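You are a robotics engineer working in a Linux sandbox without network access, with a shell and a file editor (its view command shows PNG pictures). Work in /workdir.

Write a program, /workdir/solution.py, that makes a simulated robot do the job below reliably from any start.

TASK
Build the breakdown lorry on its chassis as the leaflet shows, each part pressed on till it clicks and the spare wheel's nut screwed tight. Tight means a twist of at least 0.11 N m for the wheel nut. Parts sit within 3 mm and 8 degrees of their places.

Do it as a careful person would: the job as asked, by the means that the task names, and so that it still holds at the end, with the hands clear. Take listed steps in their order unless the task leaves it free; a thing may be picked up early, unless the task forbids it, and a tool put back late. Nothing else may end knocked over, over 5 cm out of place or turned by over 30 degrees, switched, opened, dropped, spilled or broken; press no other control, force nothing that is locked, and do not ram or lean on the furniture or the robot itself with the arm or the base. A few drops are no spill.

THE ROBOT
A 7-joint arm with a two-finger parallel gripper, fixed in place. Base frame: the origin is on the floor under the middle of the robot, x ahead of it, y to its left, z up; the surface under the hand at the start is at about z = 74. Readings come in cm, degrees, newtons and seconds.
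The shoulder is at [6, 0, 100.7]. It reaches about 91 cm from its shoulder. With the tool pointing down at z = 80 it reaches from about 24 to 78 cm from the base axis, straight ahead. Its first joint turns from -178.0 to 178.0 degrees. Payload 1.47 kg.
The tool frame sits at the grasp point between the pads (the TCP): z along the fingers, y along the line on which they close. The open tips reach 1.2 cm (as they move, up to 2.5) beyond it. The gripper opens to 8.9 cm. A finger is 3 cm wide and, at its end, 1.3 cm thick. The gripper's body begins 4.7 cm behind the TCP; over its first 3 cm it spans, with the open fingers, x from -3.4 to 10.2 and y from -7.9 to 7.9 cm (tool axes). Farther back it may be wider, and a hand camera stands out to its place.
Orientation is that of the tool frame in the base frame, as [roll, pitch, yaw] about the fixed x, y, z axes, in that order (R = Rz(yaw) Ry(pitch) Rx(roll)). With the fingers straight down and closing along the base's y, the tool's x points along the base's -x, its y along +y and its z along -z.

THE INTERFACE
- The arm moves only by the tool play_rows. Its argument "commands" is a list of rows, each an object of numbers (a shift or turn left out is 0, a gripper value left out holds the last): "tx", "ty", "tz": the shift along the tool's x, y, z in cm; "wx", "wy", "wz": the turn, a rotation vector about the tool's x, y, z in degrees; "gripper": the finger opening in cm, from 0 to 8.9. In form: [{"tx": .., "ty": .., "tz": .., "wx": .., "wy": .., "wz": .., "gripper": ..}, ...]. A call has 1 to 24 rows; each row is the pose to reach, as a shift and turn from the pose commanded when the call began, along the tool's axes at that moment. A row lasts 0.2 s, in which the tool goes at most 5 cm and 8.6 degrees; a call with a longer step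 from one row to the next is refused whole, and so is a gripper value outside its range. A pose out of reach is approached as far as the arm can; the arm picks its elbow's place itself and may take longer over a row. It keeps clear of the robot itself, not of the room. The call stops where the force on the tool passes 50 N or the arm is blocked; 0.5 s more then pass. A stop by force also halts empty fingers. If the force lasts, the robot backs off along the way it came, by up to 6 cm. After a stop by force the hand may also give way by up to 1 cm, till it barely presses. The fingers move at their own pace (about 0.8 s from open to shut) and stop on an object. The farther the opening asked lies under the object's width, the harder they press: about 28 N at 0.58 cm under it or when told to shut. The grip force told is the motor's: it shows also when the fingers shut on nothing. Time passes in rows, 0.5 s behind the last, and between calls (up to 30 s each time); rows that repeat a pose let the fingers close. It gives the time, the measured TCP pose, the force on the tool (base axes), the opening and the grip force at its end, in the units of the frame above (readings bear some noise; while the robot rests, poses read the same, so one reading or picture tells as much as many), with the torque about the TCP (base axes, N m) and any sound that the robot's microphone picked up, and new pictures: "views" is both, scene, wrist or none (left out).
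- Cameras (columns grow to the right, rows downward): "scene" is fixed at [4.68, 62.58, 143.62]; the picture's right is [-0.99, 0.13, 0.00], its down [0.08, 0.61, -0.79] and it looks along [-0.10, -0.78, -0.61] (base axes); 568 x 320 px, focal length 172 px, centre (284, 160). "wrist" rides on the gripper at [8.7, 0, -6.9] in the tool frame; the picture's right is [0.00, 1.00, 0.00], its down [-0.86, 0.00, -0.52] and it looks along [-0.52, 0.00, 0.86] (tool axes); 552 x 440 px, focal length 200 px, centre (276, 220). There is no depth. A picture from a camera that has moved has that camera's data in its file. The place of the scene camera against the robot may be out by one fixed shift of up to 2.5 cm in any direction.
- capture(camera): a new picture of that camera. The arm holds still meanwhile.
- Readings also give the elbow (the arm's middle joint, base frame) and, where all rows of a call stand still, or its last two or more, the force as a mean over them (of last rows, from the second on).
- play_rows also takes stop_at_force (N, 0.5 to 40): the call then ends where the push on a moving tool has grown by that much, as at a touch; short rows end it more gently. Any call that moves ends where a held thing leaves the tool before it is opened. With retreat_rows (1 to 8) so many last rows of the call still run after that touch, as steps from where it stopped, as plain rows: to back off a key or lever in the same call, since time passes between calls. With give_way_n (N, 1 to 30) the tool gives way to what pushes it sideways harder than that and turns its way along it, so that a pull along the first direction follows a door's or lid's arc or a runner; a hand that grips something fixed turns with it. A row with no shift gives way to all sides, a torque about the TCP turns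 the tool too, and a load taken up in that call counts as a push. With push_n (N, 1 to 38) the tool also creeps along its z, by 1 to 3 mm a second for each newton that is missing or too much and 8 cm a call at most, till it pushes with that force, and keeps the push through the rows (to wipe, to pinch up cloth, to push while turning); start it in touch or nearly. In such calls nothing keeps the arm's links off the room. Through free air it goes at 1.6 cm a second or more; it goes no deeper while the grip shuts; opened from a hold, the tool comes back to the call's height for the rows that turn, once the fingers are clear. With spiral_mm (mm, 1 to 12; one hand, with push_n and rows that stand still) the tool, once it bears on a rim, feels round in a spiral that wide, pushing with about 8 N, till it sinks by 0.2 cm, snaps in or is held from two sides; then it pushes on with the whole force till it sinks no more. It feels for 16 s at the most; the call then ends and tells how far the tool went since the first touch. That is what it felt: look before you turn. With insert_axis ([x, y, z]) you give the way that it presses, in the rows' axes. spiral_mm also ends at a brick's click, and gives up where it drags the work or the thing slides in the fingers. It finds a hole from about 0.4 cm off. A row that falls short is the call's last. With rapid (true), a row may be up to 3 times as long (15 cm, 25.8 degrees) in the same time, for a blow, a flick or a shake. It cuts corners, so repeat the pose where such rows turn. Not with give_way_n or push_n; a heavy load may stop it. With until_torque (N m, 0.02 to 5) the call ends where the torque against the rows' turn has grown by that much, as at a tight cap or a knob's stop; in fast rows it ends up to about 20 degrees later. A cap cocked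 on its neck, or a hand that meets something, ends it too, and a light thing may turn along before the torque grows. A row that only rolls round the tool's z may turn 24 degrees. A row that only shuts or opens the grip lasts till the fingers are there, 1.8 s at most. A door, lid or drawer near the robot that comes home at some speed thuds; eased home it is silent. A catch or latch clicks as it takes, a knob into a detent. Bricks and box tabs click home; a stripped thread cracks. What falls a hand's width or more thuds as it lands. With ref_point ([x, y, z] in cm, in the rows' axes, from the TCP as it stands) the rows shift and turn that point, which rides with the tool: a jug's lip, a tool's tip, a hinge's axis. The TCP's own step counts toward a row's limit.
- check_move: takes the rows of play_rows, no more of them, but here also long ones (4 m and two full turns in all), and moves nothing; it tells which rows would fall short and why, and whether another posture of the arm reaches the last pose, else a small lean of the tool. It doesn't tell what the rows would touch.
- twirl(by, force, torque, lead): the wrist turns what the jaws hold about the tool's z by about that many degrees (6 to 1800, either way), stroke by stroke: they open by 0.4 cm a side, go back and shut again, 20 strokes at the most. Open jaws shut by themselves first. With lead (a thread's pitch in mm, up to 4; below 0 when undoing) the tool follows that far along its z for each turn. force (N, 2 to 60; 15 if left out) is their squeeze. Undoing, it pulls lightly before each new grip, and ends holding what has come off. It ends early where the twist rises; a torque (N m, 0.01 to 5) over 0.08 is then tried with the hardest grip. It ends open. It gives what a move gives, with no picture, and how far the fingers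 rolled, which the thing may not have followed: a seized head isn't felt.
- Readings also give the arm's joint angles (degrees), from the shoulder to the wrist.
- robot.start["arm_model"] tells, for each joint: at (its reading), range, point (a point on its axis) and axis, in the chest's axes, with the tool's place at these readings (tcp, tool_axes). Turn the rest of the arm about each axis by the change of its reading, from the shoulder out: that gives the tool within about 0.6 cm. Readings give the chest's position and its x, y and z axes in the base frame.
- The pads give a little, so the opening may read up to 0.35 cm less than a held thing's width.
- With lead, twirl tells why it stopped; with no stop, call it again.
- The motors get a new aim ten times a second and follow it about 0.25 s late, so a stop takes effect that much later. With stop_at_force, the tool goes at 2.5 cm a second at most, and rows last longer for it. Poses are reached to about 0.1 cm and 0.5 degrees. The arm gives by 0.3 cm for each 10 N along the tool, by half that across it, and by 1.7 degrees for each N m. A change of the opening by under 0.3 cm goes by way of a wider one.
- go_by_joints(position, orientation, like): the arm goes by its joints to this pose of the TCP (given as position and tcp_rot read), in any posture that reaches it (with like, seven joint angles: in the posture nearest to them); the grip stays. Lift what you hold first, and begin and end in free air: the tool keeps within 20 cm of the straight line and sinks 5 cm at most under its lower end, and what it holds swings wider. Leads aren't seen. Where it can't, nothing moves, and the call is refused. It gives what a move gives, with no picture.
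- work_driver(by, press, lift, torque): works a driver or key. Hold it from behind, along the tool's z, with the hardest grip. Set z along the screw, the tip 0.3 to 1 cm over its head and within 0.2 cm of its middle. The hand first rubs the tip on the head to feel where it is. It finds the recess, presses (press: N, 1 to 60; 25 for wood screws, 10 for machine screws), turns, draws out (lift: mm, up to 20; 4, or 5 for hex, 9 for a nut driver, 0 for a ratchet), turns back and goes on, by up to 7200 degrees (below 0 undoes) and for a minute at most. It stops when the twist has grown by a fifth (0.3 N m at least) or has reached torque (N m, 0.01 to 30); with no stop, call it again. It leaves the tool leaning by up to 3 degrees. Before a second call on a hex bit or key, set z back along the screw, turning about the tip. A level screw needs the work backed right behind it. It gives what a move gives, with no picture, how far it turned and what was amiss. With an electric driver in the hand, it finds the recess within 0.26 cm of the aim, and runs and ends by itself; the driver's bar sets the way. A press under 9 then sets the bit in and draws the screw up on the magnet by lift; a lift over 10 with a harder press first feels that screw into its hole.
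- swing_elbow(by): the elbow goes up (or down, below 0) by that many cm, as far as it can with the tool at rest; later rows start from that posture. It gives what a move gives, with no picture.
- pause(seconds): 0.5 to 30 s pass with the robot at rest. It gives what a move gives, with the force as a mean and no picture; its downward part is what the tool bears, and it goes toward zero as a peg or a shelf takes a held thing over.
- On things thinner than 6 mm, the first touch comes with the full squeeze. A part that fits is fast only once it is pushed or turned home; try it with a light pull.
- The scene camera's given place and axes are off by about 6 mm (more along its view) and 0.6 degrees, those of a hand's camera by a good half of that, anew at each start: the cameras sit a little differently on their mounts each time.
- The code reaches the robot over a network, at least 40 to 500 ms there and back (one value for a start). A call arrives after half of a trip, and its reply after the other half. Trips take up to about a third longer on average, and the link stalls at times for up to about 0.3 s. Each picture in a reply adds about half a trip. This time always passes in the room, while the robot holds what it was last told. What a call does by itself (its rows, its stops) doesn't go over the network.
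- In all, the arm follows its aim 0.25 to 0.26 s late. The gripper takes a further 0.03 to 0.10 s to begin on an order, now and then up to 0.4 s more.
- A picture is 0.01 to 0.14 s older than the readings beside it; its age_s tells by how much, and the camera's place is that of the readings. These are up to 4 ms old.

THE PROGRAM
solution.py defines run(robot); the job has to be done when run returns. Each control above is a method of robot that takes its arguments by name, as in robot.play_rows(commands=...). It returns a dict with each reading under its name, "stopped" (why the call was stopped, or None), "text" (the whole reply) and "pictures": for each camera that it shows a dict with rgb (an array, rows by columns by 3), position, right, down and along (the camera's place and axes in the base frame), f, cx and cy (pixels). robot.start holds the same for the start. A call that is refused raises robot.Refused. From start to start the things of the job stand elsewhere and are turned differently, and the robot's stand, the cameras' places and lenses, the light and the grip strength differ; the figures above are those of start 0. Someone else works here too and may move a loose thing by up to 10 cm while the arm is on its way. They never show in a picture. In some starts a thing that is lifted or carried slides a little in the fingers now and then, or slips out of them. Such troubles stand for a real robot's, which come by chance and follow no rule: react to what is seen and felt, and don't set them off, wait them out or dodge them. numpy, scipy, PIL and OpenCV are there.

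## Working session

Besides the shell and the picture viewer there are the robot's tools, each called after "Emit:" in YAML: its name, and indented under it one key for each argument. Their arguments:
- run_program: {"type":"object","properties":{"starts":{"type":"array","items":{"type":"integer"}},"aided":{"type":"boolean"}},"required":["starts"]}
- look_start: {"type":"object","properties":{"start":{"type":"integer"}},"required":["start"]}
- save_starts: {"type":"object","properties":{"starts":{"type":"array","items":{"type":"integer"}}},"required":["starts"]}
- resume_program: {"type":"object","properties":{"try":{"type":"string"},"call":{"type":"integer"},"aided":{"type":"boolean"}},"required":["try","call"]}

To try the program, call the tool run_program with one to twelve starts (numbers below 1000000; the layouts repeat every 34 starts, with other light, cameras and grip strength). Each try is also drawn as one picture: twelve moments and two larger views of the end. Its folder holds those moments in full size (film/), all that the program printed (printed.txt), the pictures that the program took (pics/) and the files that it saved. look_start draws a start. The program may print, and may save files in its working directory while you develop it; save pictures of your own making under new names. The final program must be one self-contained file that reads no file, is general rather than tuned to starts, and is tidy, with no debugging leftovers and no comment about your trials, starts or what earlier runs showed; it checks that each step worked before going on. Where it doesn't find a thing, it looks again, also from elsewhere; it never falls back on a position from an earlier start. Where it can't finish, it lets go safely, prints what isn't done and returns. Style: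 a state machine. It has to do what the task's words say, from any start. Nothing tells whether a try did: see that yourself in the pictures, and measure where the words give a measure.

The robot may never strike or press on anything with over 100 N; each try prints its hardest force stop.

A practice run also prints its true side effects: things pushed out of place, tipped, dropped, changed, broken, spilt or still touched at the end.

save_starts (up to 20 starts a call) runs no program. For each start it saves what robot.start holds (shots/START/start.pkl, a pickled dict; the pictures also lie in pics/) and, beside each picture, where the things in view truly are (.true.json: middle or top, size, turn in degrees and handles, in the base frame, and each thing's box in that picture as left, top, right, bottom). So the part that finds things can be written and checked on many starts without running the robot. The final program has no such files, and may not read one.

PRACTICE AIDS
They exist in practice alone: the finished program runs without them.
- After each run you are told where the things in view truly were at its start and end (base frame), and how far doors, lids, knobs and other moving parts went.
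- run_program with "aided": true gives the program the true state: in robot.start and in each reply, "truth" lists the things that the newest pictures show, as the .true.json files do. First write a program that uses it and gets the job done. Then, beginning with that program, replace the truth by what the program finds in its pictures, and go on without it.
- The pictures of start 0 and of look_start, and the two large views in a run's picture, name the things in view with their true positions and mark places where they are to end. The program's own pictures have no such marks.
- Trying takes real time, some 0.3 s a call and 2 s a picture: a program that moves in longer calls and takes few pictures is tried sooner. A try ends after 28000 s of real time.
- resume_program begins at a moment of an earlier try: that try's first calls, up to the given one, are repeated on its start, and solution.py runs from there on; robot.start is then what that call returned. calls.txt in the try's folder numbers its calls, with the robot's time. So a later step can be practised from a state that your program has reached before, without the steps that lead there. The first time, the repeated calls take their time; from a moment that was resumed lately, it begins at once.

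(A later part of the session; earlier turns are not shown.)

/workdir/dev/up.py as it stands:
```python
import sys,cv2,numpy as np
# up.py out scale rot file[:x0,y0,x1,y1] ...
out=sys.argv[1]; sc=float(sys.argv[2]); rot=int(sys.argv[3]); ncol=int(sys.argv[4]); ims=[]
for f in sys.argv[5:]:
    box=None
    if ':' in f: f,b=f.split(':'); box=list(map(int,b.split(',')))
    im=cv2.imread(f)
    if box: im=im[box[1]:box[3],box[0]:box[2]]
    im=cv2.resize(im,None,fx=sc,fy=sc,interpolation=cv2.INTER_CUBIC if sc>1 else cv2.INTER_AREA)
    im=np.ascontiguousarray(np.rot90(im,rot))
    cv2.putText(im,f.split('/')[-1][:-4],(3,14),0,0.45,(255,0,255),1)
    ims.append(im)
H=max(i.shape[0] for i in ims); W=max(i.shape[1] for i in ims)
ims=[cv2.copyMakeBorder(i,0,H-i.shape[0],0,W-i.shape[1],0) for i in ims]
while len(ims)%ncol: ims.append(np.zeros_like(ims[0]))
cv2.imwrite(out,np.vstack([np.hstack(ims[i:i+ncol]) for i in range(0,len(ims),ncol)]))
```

View /workdir/dev/v.png

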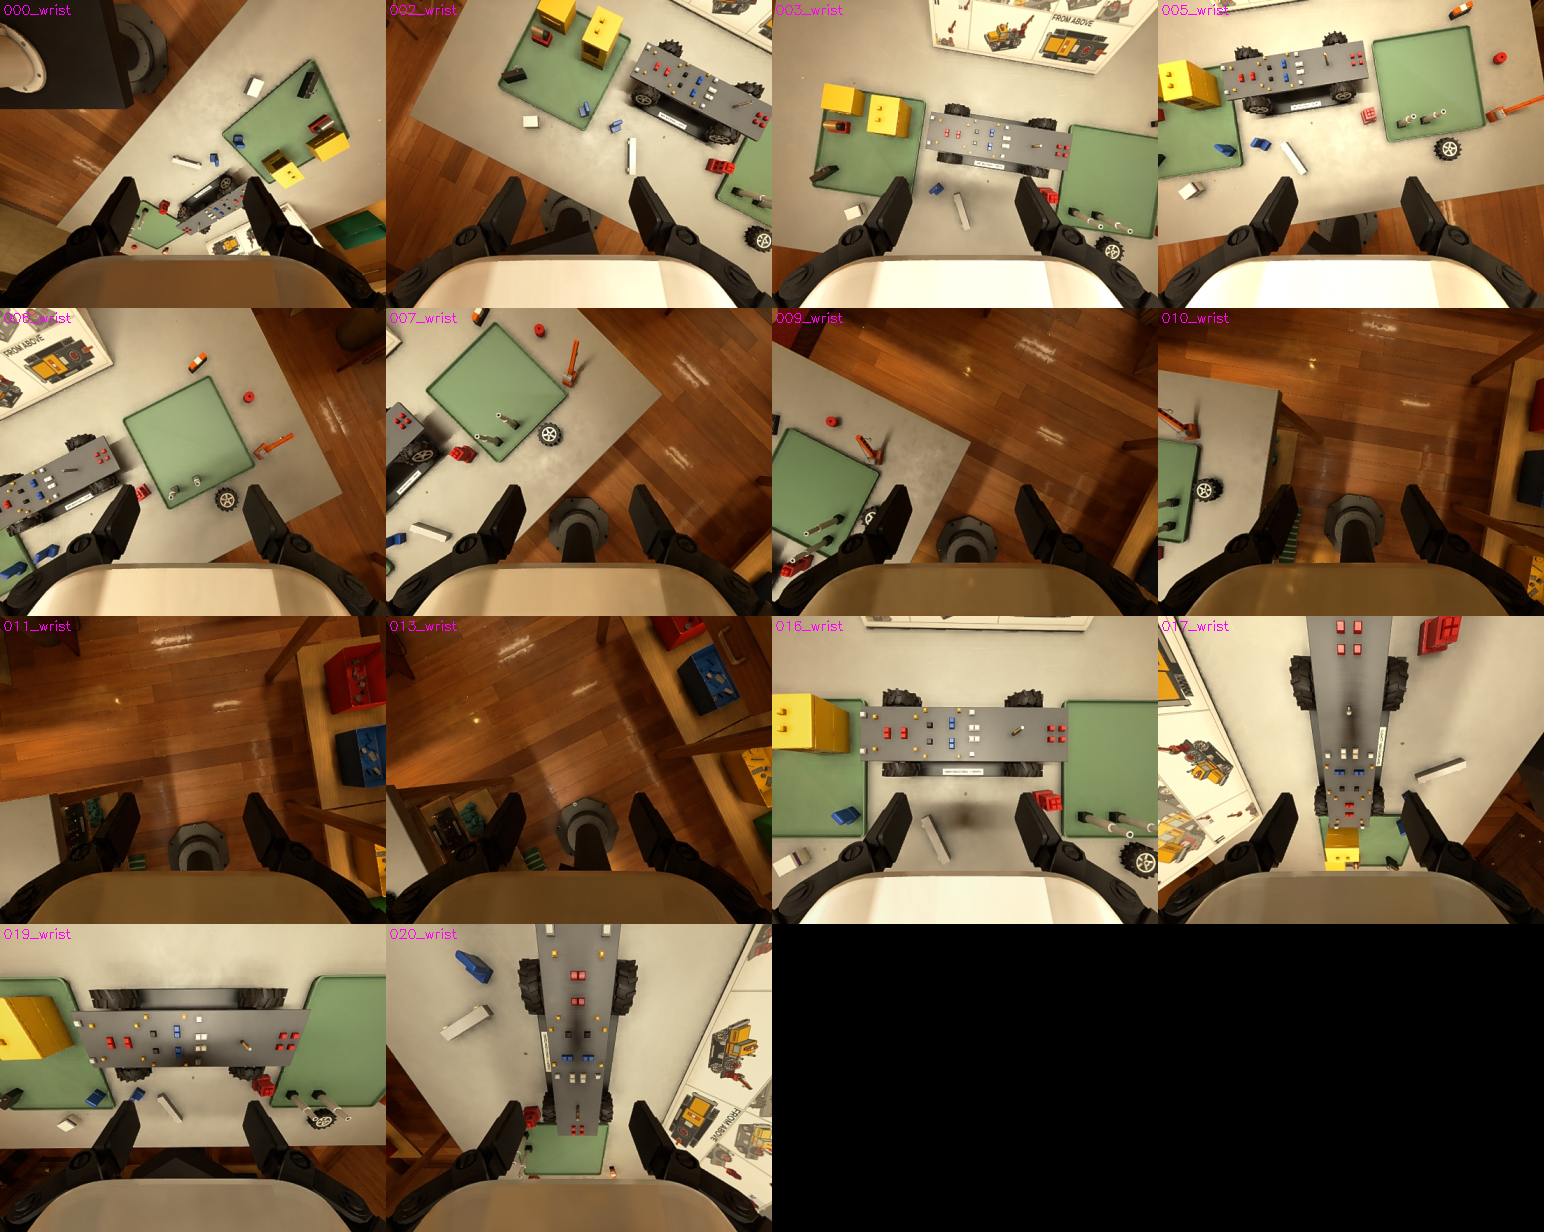

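Emit:
run_program:
  starts: [0,6,12,13,14,16,17,19,22,25,27,28]
  aided: true

```text
start 0: the program ran to its end; ended at 44 s after 14 calls; force stops 0; side effects: none; picture: runs/009_start0/film.png
truly, at the start (base frame, cm): spare wheel middle [47.9, -8.3, 75.0], turned 97.0 degrees; drive motor middle [60.0, 31.8, 75.8], turned -87.0 degrees; lorry bonnet middle [49.4, 16.1, 76.3], turned -110.0 degrees; front bumper middle [40.8, 28.4, 74.8], turned -170.0 degrees; dashboard middle [51.1, 6.6, 75.9], turned -113.0 degrees; lorry seat middle [52.8, 44.5, 76.0], turned -98.0 degrees; lorry seat middle [38.6, -5.5, 76.0], turned 1.0 degrees; lorry cab middle [63.6, 17.8, 78.1], turned -88.0 degrees; battery pack middle [40.5, 8.5, 75.3], turned 19.0 degrees; exhaust stack middle [48.0, -29.5, 78.3], turned -89.0 degrees; exhaust stack middle [48.0, -35.5, 78.3], turned -90.0 degrees; crane post middle [64.4, -56.3, 76.3], turned 176.0 degrees; crane jib middle [37.1, -35.9, 77.9], turned 113.0 degrees; light bar middle [38.2, -43.8, 74.9], turned -157.0 degrees; wheel nut middle [37.7, -10.6, 74.7], turned 63.0 degrees; crane parts tray middle [57.0, -38.0, 74.6], turned -90.0 degrees
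truly, at the end (base frame, cm): spare wheel middle [47.9, -8.3, 75.0], turned 97.0 degrees; drive motor middle [60.0, 31.8, 75.8], turned -87.0 degrees; lorry bonnet middle [49.4, 16.1, 76.3], turned -110.0 degrees; front bumper middle [40.8, 28.4, 74.8], turned -170.0 degrees; dashboard middle [51.1, 6.6, 75.9], turned -113.0 degrees; lorry seat middle [52.8, 44.5, 76.0], turned -98.0 degrees; lorry seat middle [38.6, -5.5, 76.0], turned 1.0 degrees; lorry cab middle [63.6, 17.8, 78.1], turned -88.0 degrees; battery pack middle [40.5, 8.5, 75.3], turned 19.0 degrees; exhaust stack middle [48.0, -29.5, 78.3], turned -89.0 degrees; exhaust stack middle [48.0, -35.5, 78.3], turned -90.0 degrees; crane post middle [64.4, -56.3, 76.3], turned 176.0 degrees; wheel nut middle [37.7, -10.6, 74.7], turned 63.0 degrees; lorry chassis middle [62.0, -7.0, 78.9], turned -90.0 degrees; lorry leaflet middle [92.8, -3.4, 87.3], turned -90.0 degrees; cab parts tray middle [57.0, 24.0, 74.6], turned -90.0 degrees
43.5 [-15.5  20.5  10.9  98.8  -4.3  61.3 -93.3]

start 6: the program ran to its end; ended at 42 s after 14 calls; force stops 0; side effects: none; picture: runs/009_start6/film.png
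truly, at the start (base frame, cm): spare wheel middle [51.8, -32.0, 75.4], turned -87.0 degrees; drive motor middle [34.5, 25.8, 75.4], turned 21.0 degrees; lorry bonnet middle [61.3, 30.5, 76.3], turned -90.0 degrees; front bumper middle [42.3, 29.2, 75.2], turned 2.0 degrees; dashboard middle [46.8, 29.4, 76.3], turned -3.0 degrees; lorry seat middle [34.0, 14.6, 76.0], turned -143.0 degrees; lorry seat middle [44.8, 17.2, 76.4], turned 51.0 degrees; lorry cab middle [41.1, 4.0, 77.7], turned -98.0 degrees; battery pack middle [43.2, -9.8, 75.3], turned -92.0 degrees; exhaust stack middle [43.0, -29.5, 78.3], turned -89.0 degrees; exhaust stack middle [43.0, -35.5, 78.3], turned -90.0 degrees; crane post middle [30.1, -49.9, 76.3], turned -134.0 degrees; crane jib middle [40.7, -54.5, 77.9], turned 31.0 degrees; light bar middle [35.0, -39.9, 74.9], turned 178.0 degrees; wheel nut middle [31.9, -26.9, 74.7], turned -70.0 degrees; lorry chassis middle [57.0, -7.0, 78.9], turned -90.0 degrees
truly, at the end (base frame, cm): spare wheel middle [51.8, -32.0, 75.4], turned -87.0 degrees; drive motor middle [34.5, 25.8, 75.4], turned 21.0 degrees; lorry bonnet middle [61.3, 30.5, 76.3], turned -90.0 degrees; front bumper middle [42.3, 29.2, 75.2], turned 2.0 degrees; dashboard middle [46.8, 29.4, 76.3], turned -3.0 degrees; lorry seat middle [34.0, 14.6, 76.0], turned -143.0 degrees; lorry seat middle [44.8, 17.2, 76.4], turned 51.0 degrees; lorry cab middle [41.1, 4.0, 77.7], turned -98.0 degrees; battery pack middle [43.2, -9.8, 75.3], turned -92.0 degrees; exhaust stack middle [43.0, -29.5, 78.3], turned -89.0 degrees; exhaust stack middle [43.0, -35.5, 78.3], turned -90.0 degrees; crane post middle [30.1, -49.9, 76.3], turned -134.0 degrees; crane jib middle [40.7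, -54.5, 77.9], turned 31.0 degrees; wheel nut middle [31.9, -26.9, 74.7], turned -70.0 degrees; lorry chassis middle [57.0, -7.0, 78.9], turned -90.0 degrees; lorry leaflet middle [88.5, -7.5, 87.3], turned -93.0 degrees
41.7 [ -7.   10.7   0.2 112.2  -0.5  57.  -96.5]

start 12: the program ran to its end; ended at 41 s after 14 calls; force stops 0; side effects: none; picture: runs/009_start12/film.png
truly, at the start (base frame, cm): spare wheel middle [40.7, -23.6, 75.0], turned 159.0 degrees; drive motor middle [50.6, 26.9, 75.8], turned 105.0 degrees; lorry bonnet middle [66.3, 40.5, 76.3], turned -90.0 degrees; front bumper middle [35.5, 42.7, 74.8], turned -69.0 degrees; dashboard middle [31.1, 26.8, 75.9], turned -172.0 degrees; lorry seat middle [46.3, 10.2, 76.0], turned 98.0 degrees; lorry seat middle [49.8, -4.8, 76.0], turned -130.0 degrees; lorry cab middle [63.6, 27.8, 78.1], turned -88.0 degrees; battery pack middle [37.7, 9.5, 75.3], turned -84.0 degrees; exhaust stack middle [48.0, -19.5, 78.3], turned -89.0 degrees; exhaust stack middle [48.0, -25.5, 78.3], turned -90.0 degrees; crane post middle [35.9, -31.2, 76.3], turned -98.0 degrees; crane jib middle [62.9, -45.6, 77.9], turned 77.0 degrees; light bar middle [45.5, -12.4, 74.8], turned -72.0 degrees; wheel nut middle [46.1, -44.3, 74.7], turned 97.0 degrees; lorry chassis middle [62.0, 3.0, 78.9], turned -90.0 degrees
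truly, at the end (base frame, cm): spare wheel middle [40.7, -23.6, 75.0], turned 159.0 degrees; drive motor middle [50.6, 26.9, 75.8], turned 105.0 degrees; lorry bonnet middle [66.3, 40.5, 76.3], turned -90.0 degrees; front bumper middle [35.5, 42.7, 74.8], turned -69.0 degrees; dashboard middle [31.1, 26.8, 75.9], turned -172.0 degrees; lorry seat middle [46.3, 10.2, 76.0], turned 98.0 degrees; lorry seat middle [49.8, -4.8, 76.0], turned -130.0 degrees; lorry cab middle [63.6, 27.8, 78.1], turned -88.0 degrees; battery pack middle [37.7, 9.5, 75.3], turned -84.0 degrees; exhaust stack middle [48.0, -19.5, 78.3], turned -89.0 degrees; exhaust stack middle [48.0, -25.5, 78.3], turned -90.0 degrees; crane post middle [35.9, -31.2, 76.3], turned -98.0 degrees; crane jib middle [62.9, -45.6, 77.9], turned 77.0 degrees; light bar middle [45.5, -12.4, 74.8], turned -72.0 degrees; lorry chassis middle [62.0, 3.0, 78.9], turned -90.0 degrees; lorry leaflet middle [93.3, 6.7, 87.3], turned -88.0 degrees
40.6 [-33.1  26.3  44.1  98.6 -19.9  63.4 -72.9]

start 13: the program ran to its end; ended at 40 s after 14 calls; force stops 0; side effects: none; picture: runs/009_start13/film.png
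truly, at the start (base frame, cm): spare wheel middle [39.6, -30.4, 75.0], turned 177.0 degrees; drive motor middle [45.2, 55.8, 75.4], turned -82.0 degrees; lorry bonnet middle [66.3, 45.5, 76.3], turned -90.0 degrees; front bumper middle [38.1, 37.9, 74.8], turned -116.0 degrees; dashboard middle [50.0, 14.2, 75.9], turned 83.0 degrees; lorry seat middle [51.1, 31.3, 76.4], turned 83.0 degrees; lorry seat middle [39.0, 44.2, 76.0], turned -110.0 degrees; lorry cab middle [63.6, 32.8, 78.1], turned -88.0 degrees; battery pack middle [38.3, 26.3, 75.3], turned 54.0 degrees; exhaust stack middle [48.0, -14.5, 78.3], turned -89.0 degrees; exhaust stack middle [48.0, -20.5, 78.3], turned -90.0 degrees; crane post middle [72.3, -38.4, 76.3], turned -12.0 degrees; crane jib middle [65.3, -28.9, 78.3], turned -88.0 degrees; light bar middle [66.0, -16.2, 75.3], turned 0.0 degrees; wheel nut middle [44.6, -2.8, 74.7], turned 39.0 degrees; crane parts tray middle [57.0, -23.0, 74.6], turned -90.0 degrees
truly, at the end (base frame, cm): spare wheel middle [39.6, -30.4, 75.0], turned 177.0 degrees; drive motor middle [45.2, 55.8, 75.4], turned -82.0 degrees; lorry bonnet middle [66.3, 45.5, 76.3], turned -90.0 degrees; front bumper middle [38.1, 37.9, 74.8], turned -116.0 degrees; dashboard middle [50.0, 14.2, 75.9], turned 83.0 degrees; lorry seat middle [51.1, 31.3, 76.4], turned 83.0 degrees; lorry seat middle [39.0, 44.2, 76.0], turned -110.0 degrees; lorry cab middle [63.6, 32.8, 78.1], turned -88.0 degrees; battery pack middle [38.3, 26.3, 75.3], turned 54.0 degrees; exhaust stack middle [48.0, -14.5, 78.3], turned -89.0 degrees; exhaust stack middle [48.0, -20.5, 78.3], turned -90.0 degrees; crane post middle [72.3, -38.4, 76.3], turned -12.0 degrees; crane jib middle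 [65.3, -28.9, 78.3], turned -88.0 degrees; light bar middle [66.0, -16.2, 75.3], turned 0.0 degrees; wheel nut middle [44.6, -2.8, 74.7], turned 39.0 degrees; lorry chassis middle [62.0, 8.0, 78.9], turned -90.0 degrees
40.1 [-39.6  35.7  61.6  96.4 -33.2  68.5 -59.8]

start 14: the program ran to its end; ended at 41 s after 15 calls; force stops 0; side effects: none; picture: runs/009_start14/film.png
truly, at the start (base frame, cm): spare wheel middle [35.9, -31.0, 75.0], turned -138.0 degrees; drive motor middle [55.0, 41.8, 75.8], turned -87.0 degrees; lorry bonnet middle [61.3, 40.5, 76.3], turned -90.0 degrees; front bumper middle [35.0, 17.1, 74.8], turned -7.0 degrees; dashboard middle [34.0, 42.0, 75.9], turned 52.0 degrees; lorry seat middle [43.0, 16.0, 76.0], turned 117.0 degrees; lorry seat middle [28.6, 27.7, 76.0], turned 146.0 degrees; lorry cab middle [43.6, 5.4, 77.7], turned 149.0 degrees; battery pack middle [38.7, -6.9, 75.3], turned 64.0 degrees; exhaust stack middle [43.0, -19.5, 78.3], turned -89.0 degrees; exhaust stack middle [43.0, -25.5, 78.3], turned -90.0 degrees; crane post middle [32.6, -22.7, 76.3], turned 38.0 degrees; crane jib middle [63.3, -37.9, 78.3], turned -2.0 degrees; light bar middle [32.6, -11.8, 74.9], turned 44.0 degrees; wheel nut middle [61.2, -46.7, 74.7], turned -37.0 degrees; lorry chassis middle [57.0, 3.0, 78.9], turned -90.0 degrees
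truly, at the end (base frame, cm): spare wheel middle [35.9, -31.0, 75.0], turned -138.0 degrees; drive motor middle [55.0, 41.8, 75.8], turned -87.0 degrees; lorry bonnet middle [61.3, 40.5, 76.3], turned -90.0 degrees; front bumper middle [35.0, 17.1, 74.8], turned -7.0 degrees; dashboard middle [34.0, 42.0, 75.9], turned 52.0 degrees; lorry seat middle [43.0, 16.0, 76.0], turned 117.0 degrees; lorry seat middle [28.6, 27.7, 76.0], turned 146.0 degrees; lorry cab middle [43.6, 5.4, 77.7], turned 149.0 degrees; battery pack middle [38.7, -6.9, 75.3], turned 64.0 degrees; exhaust stack middle [43.0, -19.5, 78.3], turned -89.0 degrees; exhaust stack middle [43.0, -25.5, 78.3], turned -90.0 degrees; crane post middle [32.6, -22.7, 76.3], turned 38.0 degrees; crane jib middle [63.3, -37.9, 78.3], turned -2.0 degrees; light bar middle [32.6, -11.8, 74.9], turned 44.0 degrees; wheel nut middle [61.2, -46.7, 74.7], turned -37.0 degrees; lorry chassis middle [57.0, 3.0, 78.9], turned -90.0 degrees
40.5 [ -4.8  10.6   9.8 112.4  -2.3  57.2 -83.9]

start 16: the program ran to its end; ended at 45 s after 15 calls; force stops 0; side effects: none; picture: runs/009_start16/film.png
truly, at the start (base frame, cm): spare wheel middle [39.2, 34.7, 75.0], turned 121.0 degrees; drive motor middle [33.2, 51.3, 75.4], turned -97.0 degrees; lorry bonnet middle [61.3, 65.5, 76.3], turned -90.0 degrees; front bumper middle [42.8, 58.1, 75.2], turned -165.0 degrees; dashboard middle [36.0, 58.2, 75.9], turned -155.0 degrees; lorry seat middle [41.7, 42.5, 76.0], turned -77.0 degrees; lorry seat middle [44.1, 25.6, 76.0], turned 7.0 degrees; lorry cab middle [58.6, 52.8, 78.1], turned -88.0 degrees; battery pack middle [33.8, 42.8, 75.3], turned -130.0 degrees; exhaust stack middle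 [43.0, 5.5, 78.3], turned -89.0 degrees; exhaust stack middle [43.0, -0.5, 78.3], turned -90.0 degrees; crane post middle [36.3, 13.2, 76.3], turned -153.0 degrees; crane jib middle [67.8, -14.9, 77.9], turned 176.0 degrees; light bar middle [33.1, -0.7, 74.9], turned 140.0 degrees; wheel nut middle [44.2, -20.2, 74.7], turned 54.0 degrees; crane parts tray middle [52.0, -3.0, 74.6], turned -90.0 degrees
truly, at the end (base frame, cm): spare wheel middle [39.2, 34.7, 75.0], turned 121.0 degrees; drive motor middle [33.2, 51.3, 75.4], turned -97.0 degrees; lorry bonnet middle [61.3, 65.5, 76.3], turned -90.0 degrees; front bumper middle [42.8, 58.1, 75.2], turned -165.0 degrees; dashboard middle [36.0, 58.2, 75.9], turned -155.0 degrees; lorry seat middle [41.7, 42.5, 76.0], turned -77.0 degrees; lorry seat middle [44.1, 25.6, 76.0], turned 7.0 degrees; lorry cab middle [58.6, 52.8, 78.1], turned -88.0 degrees; battery pack middle [33.8, 42.8, 75.3], turned -130.0 degrees; exhaust stack middle [43.0, 5.5, 78.3], turned -89.0 degrees; exhaust stack middle [43.0, -0.5, 78.3], turned -90.0 degrees; crane post middle [36.3, 13.2, 76.3], turned -153.0 degrees; crane jib middle [67.8, -14.9, 77.9], turned 176.0 degrees; light bar middle [33.1, -0.7, 74.9], turned 140.0 degrees; wheel nut middle [44.2, -20.2, 74.7], turned 54.0 degrees; lorry chassis middle [57.0, 28.0, 78.9], turned -90.0 degrees
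44.9 [-16.3  41.   62.2  90.3 -37.6  72.  -37.8]

start 17: the program ran to its end; ended at 40 s after 14 calls; force stops 0; side effects: none; picture: runs/009_start17/film.png
truly, at the start (base frame, cm): spare wheel middle [45.0, -1.5, 75.0], turned -21.0 degrees; drive motor middle [36.2, 24.4, 75.4], turned -152.0 degrees; lorry bonnet middle [61.3, 40.5, 76.3], turned -90.0 degrees; front bumper middle [35.3, 38.1, 74.8], turned -168.0 degrees; dashboard middle [48.8, 41.5, 76.3], turned 2.0 degrees; lorry seat middle [39.6, 11.3, 76.0], turned 174.0 degrees; lorry seat middle [40.6, 16.0, 76.0], turned -61.0 degrees; lorry cab middle [58.6, 27.8, 78.1], turned -88.0 degrees; battery pack middle [43.8, 40.3, 75.7], turned 151.0 degrees; exhaust stack middle [43.0, -19.5, 78.3], turned -89.0 degrees; exhaust stack middle [43.0, -25.5, 78.3], turned -90.0 degrees; crane post middle [56.6, -44.1, 76.3], turned 164.0 degrees; crane jib middle [68.4, -42.2, 77.9], turned -101.0 degrees; light bar middle [61.0, -21.2, 75.3], turned 0.0 degrees; wheel nut middle [52.5, -37.3, 75.1], turned 10.0 degrees; lorry chassis middle [57.0, 3.0, 78.9], turned -90.0 degrees
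truly, at the end (base frame, cm): spare wheel middle [45.0, -1.5, 75.0], turned -21.0 degrees; drive motor middle [36.2, 24.4, 75.4], turned -152.0 degrees; lorry bonnet middle [61.3, 40.5, 76.3], turned -90.0 degrees; front bumper middle [35.3, 38.1, 74.8], turned -168.0 degrees; dashboard middle [48.8, 41.5, 76.3], turned 2.0 degrees; lorry seat middle [39.6, 11.3, 76.0], turned 174.0 degrees; lorry seat middle [40.6, 16.0, 76.0], turned -61.0 degrees; lorry cab middle [58.6, 27.8, 78.1], turned -88.0 degrees; battery pack middle [43.8, 40.3, 75.7], turned 151.0 degrees; exhaust stack middle [43.0, -19.5, 78.3], turned -89.0 degrees; exhaust stack middle [43.0, -25.5, 78.3], turned -90.0 degrees; crane post middle [56.6, -44.1, 76.3], turned 164.0 degrees; crane jib middle [68.4, -42.2, 77.9], turned -101.0 degrees; light bar middle [61.0, -21.2, 75.3], turned 0.0 degrees; wheel nut middle [52.5, -37.3, 75.1], turned 10.0 degrees; lorry chassis middle [57.0, 3.0, 78.9], turned -90.0 degrees
40.2 [-19.6  12.   25.5 111.7  -5.8  57.6 -81.1]

start 19: the program ran to its end; ended at 41 s after 15 calls; force stops 0; side effects: none; picture: runs/009_start19/film.png
truly, at the start (base frame, cm): spare wheel middle [49.5, -3.4, 75.0], turned -1.0 degrees; drive motor middle [60.0, 46.8, 75.8], turned -87.0 degrees; lorry bonnet middle [66.3, 45.5, 76.3], turned -90.0 degrees; front bumper middle [38.2, 25.3, 74.8], turned -121.0 degrees; dashboard middle [41.8, 42.9, 74.8], turned 175.0 degrees; lorry seat middle [62.2, 60.3, 76.0], turned -93.0 degrees; lorry seat middle [51.1, 34.4, 76.4], turned 88.0 degrees; lorry cab middle [63.6, 32.8, 78.1], turned -88.0 degrees; battery pack middle [38.3, 39.9, 75.3], turned 2.0 degrees; exhaust stack middle [48.0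, -14.5, 78.3], turned -89.0 degrees; exhaust stack middle [48.0, -20.5, 78.3], turned -90.0 degrees; crane post middle [42.0, -2.7, 76.3], turned 100.0 degrees; crane jib middle [34.9, -29.6, 77.9], turned 163.0 degrees; light bar middle [66.0, -16.2, 75.3], turned 0.0 degrees; wheel nut middle [41.2, -24.3, 74.7], turned 87.0 degrees; lorry chassis middle [62.0, 8.0, 78.9], turned -90.0 degrees
truly, at the end (base frame, cm): spare wheel middle [49.5, -3.4, 75.0], turned -1.0 degrees; drive motor middle [60.0, 46.8, 75.8], turned -87.0 degrees; lorry bonnet middle [66.3, 45.5, 76.3], turned -90.0 degrees; front bumper middle [38.2, 25.3, 74.8], turned -121.0 degrees; dashboard middle [41.8, 42.9, 74.8], turned 175.0 degrees; lorry seat middle [62.2, 60.3, 76.0], turned -93.0 degrees; lorry seat middle [51.1, 34.4, 76.4], turned 88.0 degrees; lorry cab middle [63.6, 32.8, 78.1], turned -88.0 degrees; battery pack middle [38.3, 39.9, 75.3], turned 2.0 degrees; exhaust stack middle [48.0, -14.5, 78.3], turned -89.0 degrees; exhaust stack middle [48.0, -20.5, 78.3], turned -90.0 degrees; crane post middle [42.0, -2.7, 76.3], turned 100.0 degrees; crane jib middle [34.9, -29.6, 77.9], turned 163.0 degrees; light bar middle [66.0, -16.2, 75.3], turned 0.0 degrees; wheel nut middle [41.2, -24.3, 74.7], turned 87.0 degrees; lorry chassis middle [62.0, 8.0, 78.9], turned -90.0 degrees
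41.2 [-16.   23.5  29.3  97.5 -12.4  62.4 -72.9]

start 22: the program ran to its end; ended at 47 s after 14 calls; force stops 0; side effects: none; picture: runs/009_start22/film.png
truly, at the start (base frame, cm): spare wheel middle [51.8, -17.0, 75.4], turned -87.0 degrees; drive motor middle [33.3, 43.9, 75.4], turned -99.0 degrees; lorry bonnet middle [61.3, 45.5, 76.3], turned -90.0 degrees; front bumper middle [40.2, 54.6, 74.8], turned 91.0 degrees; dashboard middle [31.1, 23.8, 75.9], turned -89.0 degrees; lorry seat middle [33.2, 30.8, 76.0], turned -117.0 degrees; lorry seat middle [39.9, -1.9, 76.0], turned 114.0 degrees; lorry cab middle [40.6, 8.2, 77.7], turned 77.0 degrees; battery pack middle [36.0, 16.8, 75.3], turned 10.0 degrees; exhaust stack middle [43.0, -14.5, 78.3], turned -89.0 degrees; exhaust stack middle [43.0, -20.5, 78.3], turned -90.0 degrees; crane post middle [34.2, -26.4, 76.3], turned -12.0 degrees; crane jib middle [57.8, -38.5, 77.9], turned 154.0 degrees; light bar middle [70.2, -31.7, 74.9], turned -27.0 degrees; wheel nut middle [32.6, -13.5, 74.7], turned -46.0 degrees; lorry chassis middle [57.0, 8.0, 78.9], turned -90.0 degrees
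truly, at the end (base frame, cm): spare wheel middle [51.8, -17.0, 75.4], turned -87.0 degrees; drive motor middle [33.3, 43.9, 75.4], turned -99.0 degrees; lorry bonnet middle [61.3, 45.5, 76.3], turned -90.0 degrees; front bumper middle [40.2, 54.6, 74.8], turned 91.0 degrees; dashboard middle [31.1, 23.8, 75.9], turned -89.0 degrees; lorry seat middle [33.2, 30.8, 76.0], turned -117.0 degrees; lorry seat middle [39.9, -1.9, 76.0], turned 114.0 degrees; lorry cab middle [40.6, 8.2, 77.7], turned 77.0 degrees; battery pack middle [36.0, 16.8, 75.3], turned 10.0 degrees; exhaust stack middle [43.0, -14.5, 78.3], turned -89.0 degrees; exhaust stack middle [43.0, -20.5, 78.3], turned -90.0 degrees; crane post middle [34.2, -26.4, 76.3], turned -12.0 degrees; crane jib middle [57.8, -38.5, 77.9], turned 154.0 degrees; light bar middle [70.2, -31.7, 74.9], turned -27.0 degrees; wheel nut middle [32.6, -13.5, 74.7], turned -46.0 degrees; lorry chassis middle [57.0, 8.0, 78.9], turned -90.0 degrees
46.4 [-12.2  13.   23.8 110.4  -6.1  58.  -75.9]

start 25: the program ran to its end; ended at 41 s after 14 calls; force stops 0; side effects: none; picture: runs/009_start25/film.png
truly, at the start (base frame, cm): spare wheel middle [40.8, -14.4, 75.0], turned -158.0 degrees; drive motor middle [42.1, 36.5, 75.8], turned -164.0 degrees; lorry bonnet middle [61.3, 35.5, 76.3], turned -90.0 degrees; front bumper middle [33.5, 32.9, 74.8], turned 144.0 degrees; dashboard middle [33.4, 19.4, 75.9], turned 140.0 degrees; lorry seat middle [42.7, 22.7, 76.4], turned -84.0 degrees; lorry seat middle [45.5, 2.2, 76.0], turned -128.0 degrees; lorry cab middle [58.6, 22.8, 78.1], turned -88.0 degrees; battery pack middle [46.2, 12.8, 75.3], turned 79.0 degrees; exhaust stack middle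 [43.0, -24.5, 78.3], turned -89.0 degrees; exhaust stack middle [43.0, -30.5, 78.3], turned -90.0 degrees; crane post middle [35.4, -36.7, 76.3], turned -138.0 degrees; crane jib middle [60.3, -38.9, 78.3], turned -88.0 degrees; light bar middle [61.0, -26.2, 75.3], turned 0.0 degrees; wheel nut middle [64.4, -49.3, 74.7], turned 33.0 degrees; lorry chassis middle [57.0, -2.0, 78.9], turned -90.0 degrees
truly, at the end (base frame, cm): spare wheel middle [40.8, -14.4, 75.0], turned -158.0 degrees; drive motor middle [42.1, 36.5, 75.8], turned -164.0 degrees; lorry bonnet middle [61.3, 35.5, 76.3], turned -90.0 degrees; front bumper middle [33.5, 32.9, 74.8], turned 144.0 degrees; dashboard middle [33.4, 19.4, 75.9], turned 140.0 degrees; lorry seat middle [42.7, 22.7, 76.4], turned -84.0 degrees; lorry seat middle [45.5, 2.2, 76.0], turned -128.0 degrees; lorry cab middle [58.6, 22.8, 78.1], turned -88.0 degrees; battery pack middle [46.2, 12.8, 75.3], turned 79.0 degrees; exhaust stack middle [43.0, -24.5, 78.3], turned -89.0 degrees; exhaust stack middle [43.0, -30.5, 78.3], turned -90.0 degrees; crane post middle [35.4, -36.7, 76.3], turned -138.0 degrees; crane jib middle [60.3, -38.9, 78.3], turned -88.0 degrees; light bar middle [61.0, -26.2, 75.3], turned 0.0 degrees; wheel nut middle [64.4, -49.3, 74.7], turned 33.0 degrees; lorry chassis middle [57.0, -2.0, 78.9], turned -90.0 degrees
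40.9 [  4.6  10.5  -6.  112.6   0.9  56.9 -91.5]

start 27: the program ran to its end; ended at 39 s after 14 calls; force stops 0; side effects: none; picture: runs/009_start27/film.png
truly, at the start (base frame, cm): spare wheel middle [56.8, -22.0, 75.4], turned -87.0 degrees; drive motor middle [38.3, 36.7, 75.4], turned 113.0 degrees; lorry bonnet middle [66.3, 40.5, 76.3], turned -90.0 degrees; front bumper middle [47.3, 39.2, 75.2], turned 2.0 degrees; dashboard middle [47.3, 26.0, 76.3], turned 104.0 degrees; lorry seat middle [49.8, 31.8, 76.4], turned 115.0 degrees; lorry seat middle [44.4, 6.3, 76.0], turned -21.0 degrees; lorry cab middle [38.5, 27.1, 77.7], turned 80.0 degrees; battery pack middle [42.3, 16.2, 75.3], turned -160.0 degrees; exhaust stack middle [48.0, -19.5, 78.3], turned -89.0 degrees; exhaust stack middle [48.0, -25.5, 78.3], turned -90.0 degrees; crane post middle [59.7, -44.9, 76.3], turned 106.0 degrees; crane jib middle [65.4, -33.8, 78.3], turned -88.0 degrees; light bar middle [37.7, -17.7, 74.9], turned -127.0 degrees; wheel nut middle [38.3, -10.3, 74.7], turned -83.0 degrees; cab parts tray middle [57.0, 34.0, 74.6], turned -90.0 degrees
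truly, at the end (base frame, cm): spare wheel middle [56.8, -22.0, 75.4], turned -87.0 degrees; drive motor middle [38.3, 36.7, 75.4], turned 113.0 degrees; lorry bonnet middle [66.3, 40.5, 76.3], turned -90.0 degrees; front bumper middle [47.3, 39.2, 75.2], turned 2.0 degrees; dashboard middle [47.3, 26.0, 76.3], turned 104.0 degrees; lorry seat middle [49.8, 31.8, 76.4], turned 115.0 degrees; lorry seat middle [44.4, 6.3, 76.0], turned -21.0 degrees; lorry cab middle [38.5, 27.1, 77.7], turned 80.0 degrees; battery pack middle [42.3, 16.2, 75.3], turned -160.0 degrees; exhaust stack middle [48.0, -19.5, 78.3], turned -89.0 degrees; exhaust stack middle [48.0, -25.5, 78.3], turned -90.0 degrees; crane post middle [59.7, -44.9, 76.3], turned 106.0 degrees; crane jib middle [65.4, -33.8, 78.3], turned -88.0 degrees; light bar middle [37.7, -17.7, 74.9], turned -127.0 degrees; wheel nut middle [38.3, -10.3, 74.7], turned -83.0 degrees; lorry chassis middle [62.0, 3.0, 78.9], turned -90.0 degrees
38.9 [-16.8  21.   24.   99.9  -9.3  60.8 -79.8]

start 28: the program ran to its end; ended at 47 s after 15 calls; force stops 0; side effects: none; picture: runs/009_start28/film.png
truly, at the start (base frame, cm): spare wheel middle [40.9, -27.3, 75.0], turned -93.0 degrees; drive motor middle [48.8, 10.0, 75.8], turned -147.0 degrees; lorry bonnet middle [66.3, 25.5, 76.3], turned -90.0 degrees; front bumper middle [46.9, 26.0, 75.2], turned 175.0 degrees; dashboard middle [40.0, -0.6, 75.9], turned -45.0 degrees; lorry seat middle [52.4, 1.7, 76.0], turned -107.0 degrees; lorry seat middle [38.8, 17.7, 76.0], turned 108.0 degrees; lorry cab middle [45.5, -13.8, 77.7], turned -33.0 degrees; battery pack middle [49.0, 15.9, 75.7], turned 98.0 degrees; exhaust stack middle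 [48.0, -34.5, 78.3], turned -89.0 degrees; exhaust stack middle [48.0, -40.5, 78.3], turned -90.0 degrees; crane post middle [72.2, -53.6, 76.3], turned 74.0 degrees; crane jib middle [37.0, -51.0, 77.9], turned -24.0 degrees; light bar middle [61.3, -52.6, 75.3], turned 80.0 degrees; wheel nut middle [38.5, -33.7, 74.7], turned -19.0 degrees; lorry chassis middle [62.0, -12.0, 78.9], turned -90.0 degrees
truly, at the end (base frame, cm): spare wheel middle [40.9, -27.3, 75.0], turned -93.0 degrees; drive motor middle [48.8, 10.0, 75.8], turned -147.0 degrees; lorry bonnet middle [66.3, 25.5, 76.3], turned -90.0 degrees; front bumper middle [46.9, 26.0, 75.2], turned 175.0 degrees; dashboard middle [40.0, -0.6, 75.9], turned -45.0 degrees; lorry seat middle [52.4, 1.7, 76.0], turned -107.0 degrees; lorry seat middle [38.8, 17.7, 76.0], turned 108.0 degrees; lorry cab middle [45.5, -13.8, 77.7], turned -33.0 degrees; battery pack middle [49.0, 15.9, 75.7], turned 98.0 degrees; exhaust stack middle [48.0, -34.5, 78.3], turned -89.0 degrees; exhaust stack middle [48.0, -40.5, 78.3], turned -90.0 degrees; crane post middle [72.2, -53.6, 76.3], turned 74.0 degrees; crane jib middle [37.0, -51.0, 77.9], turned -24.0 degrees; light bar middle [61.3, -52.6, 75.3], turned 80.0 degrees; wheel nut middle [38.5, -33.7, 74.7], turned -19.0 degrees; lorry chassis middle [62.0, -12.0, 78.9], turned -90.0 degrees
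46.4 [ -12.3   21.9    1.4   96.5   -0.5   62.1 -101.1]
```

```bash
cd /workdir; python dev/up.py dev/v.png 0.7 0 4 $(for s in 0 6 12 13 14 16 17 19 22 25 27 28; do ls runs/009_start$s/pics/*wrist.png | sed -n 7p; done)
```

```text
(no output)
```

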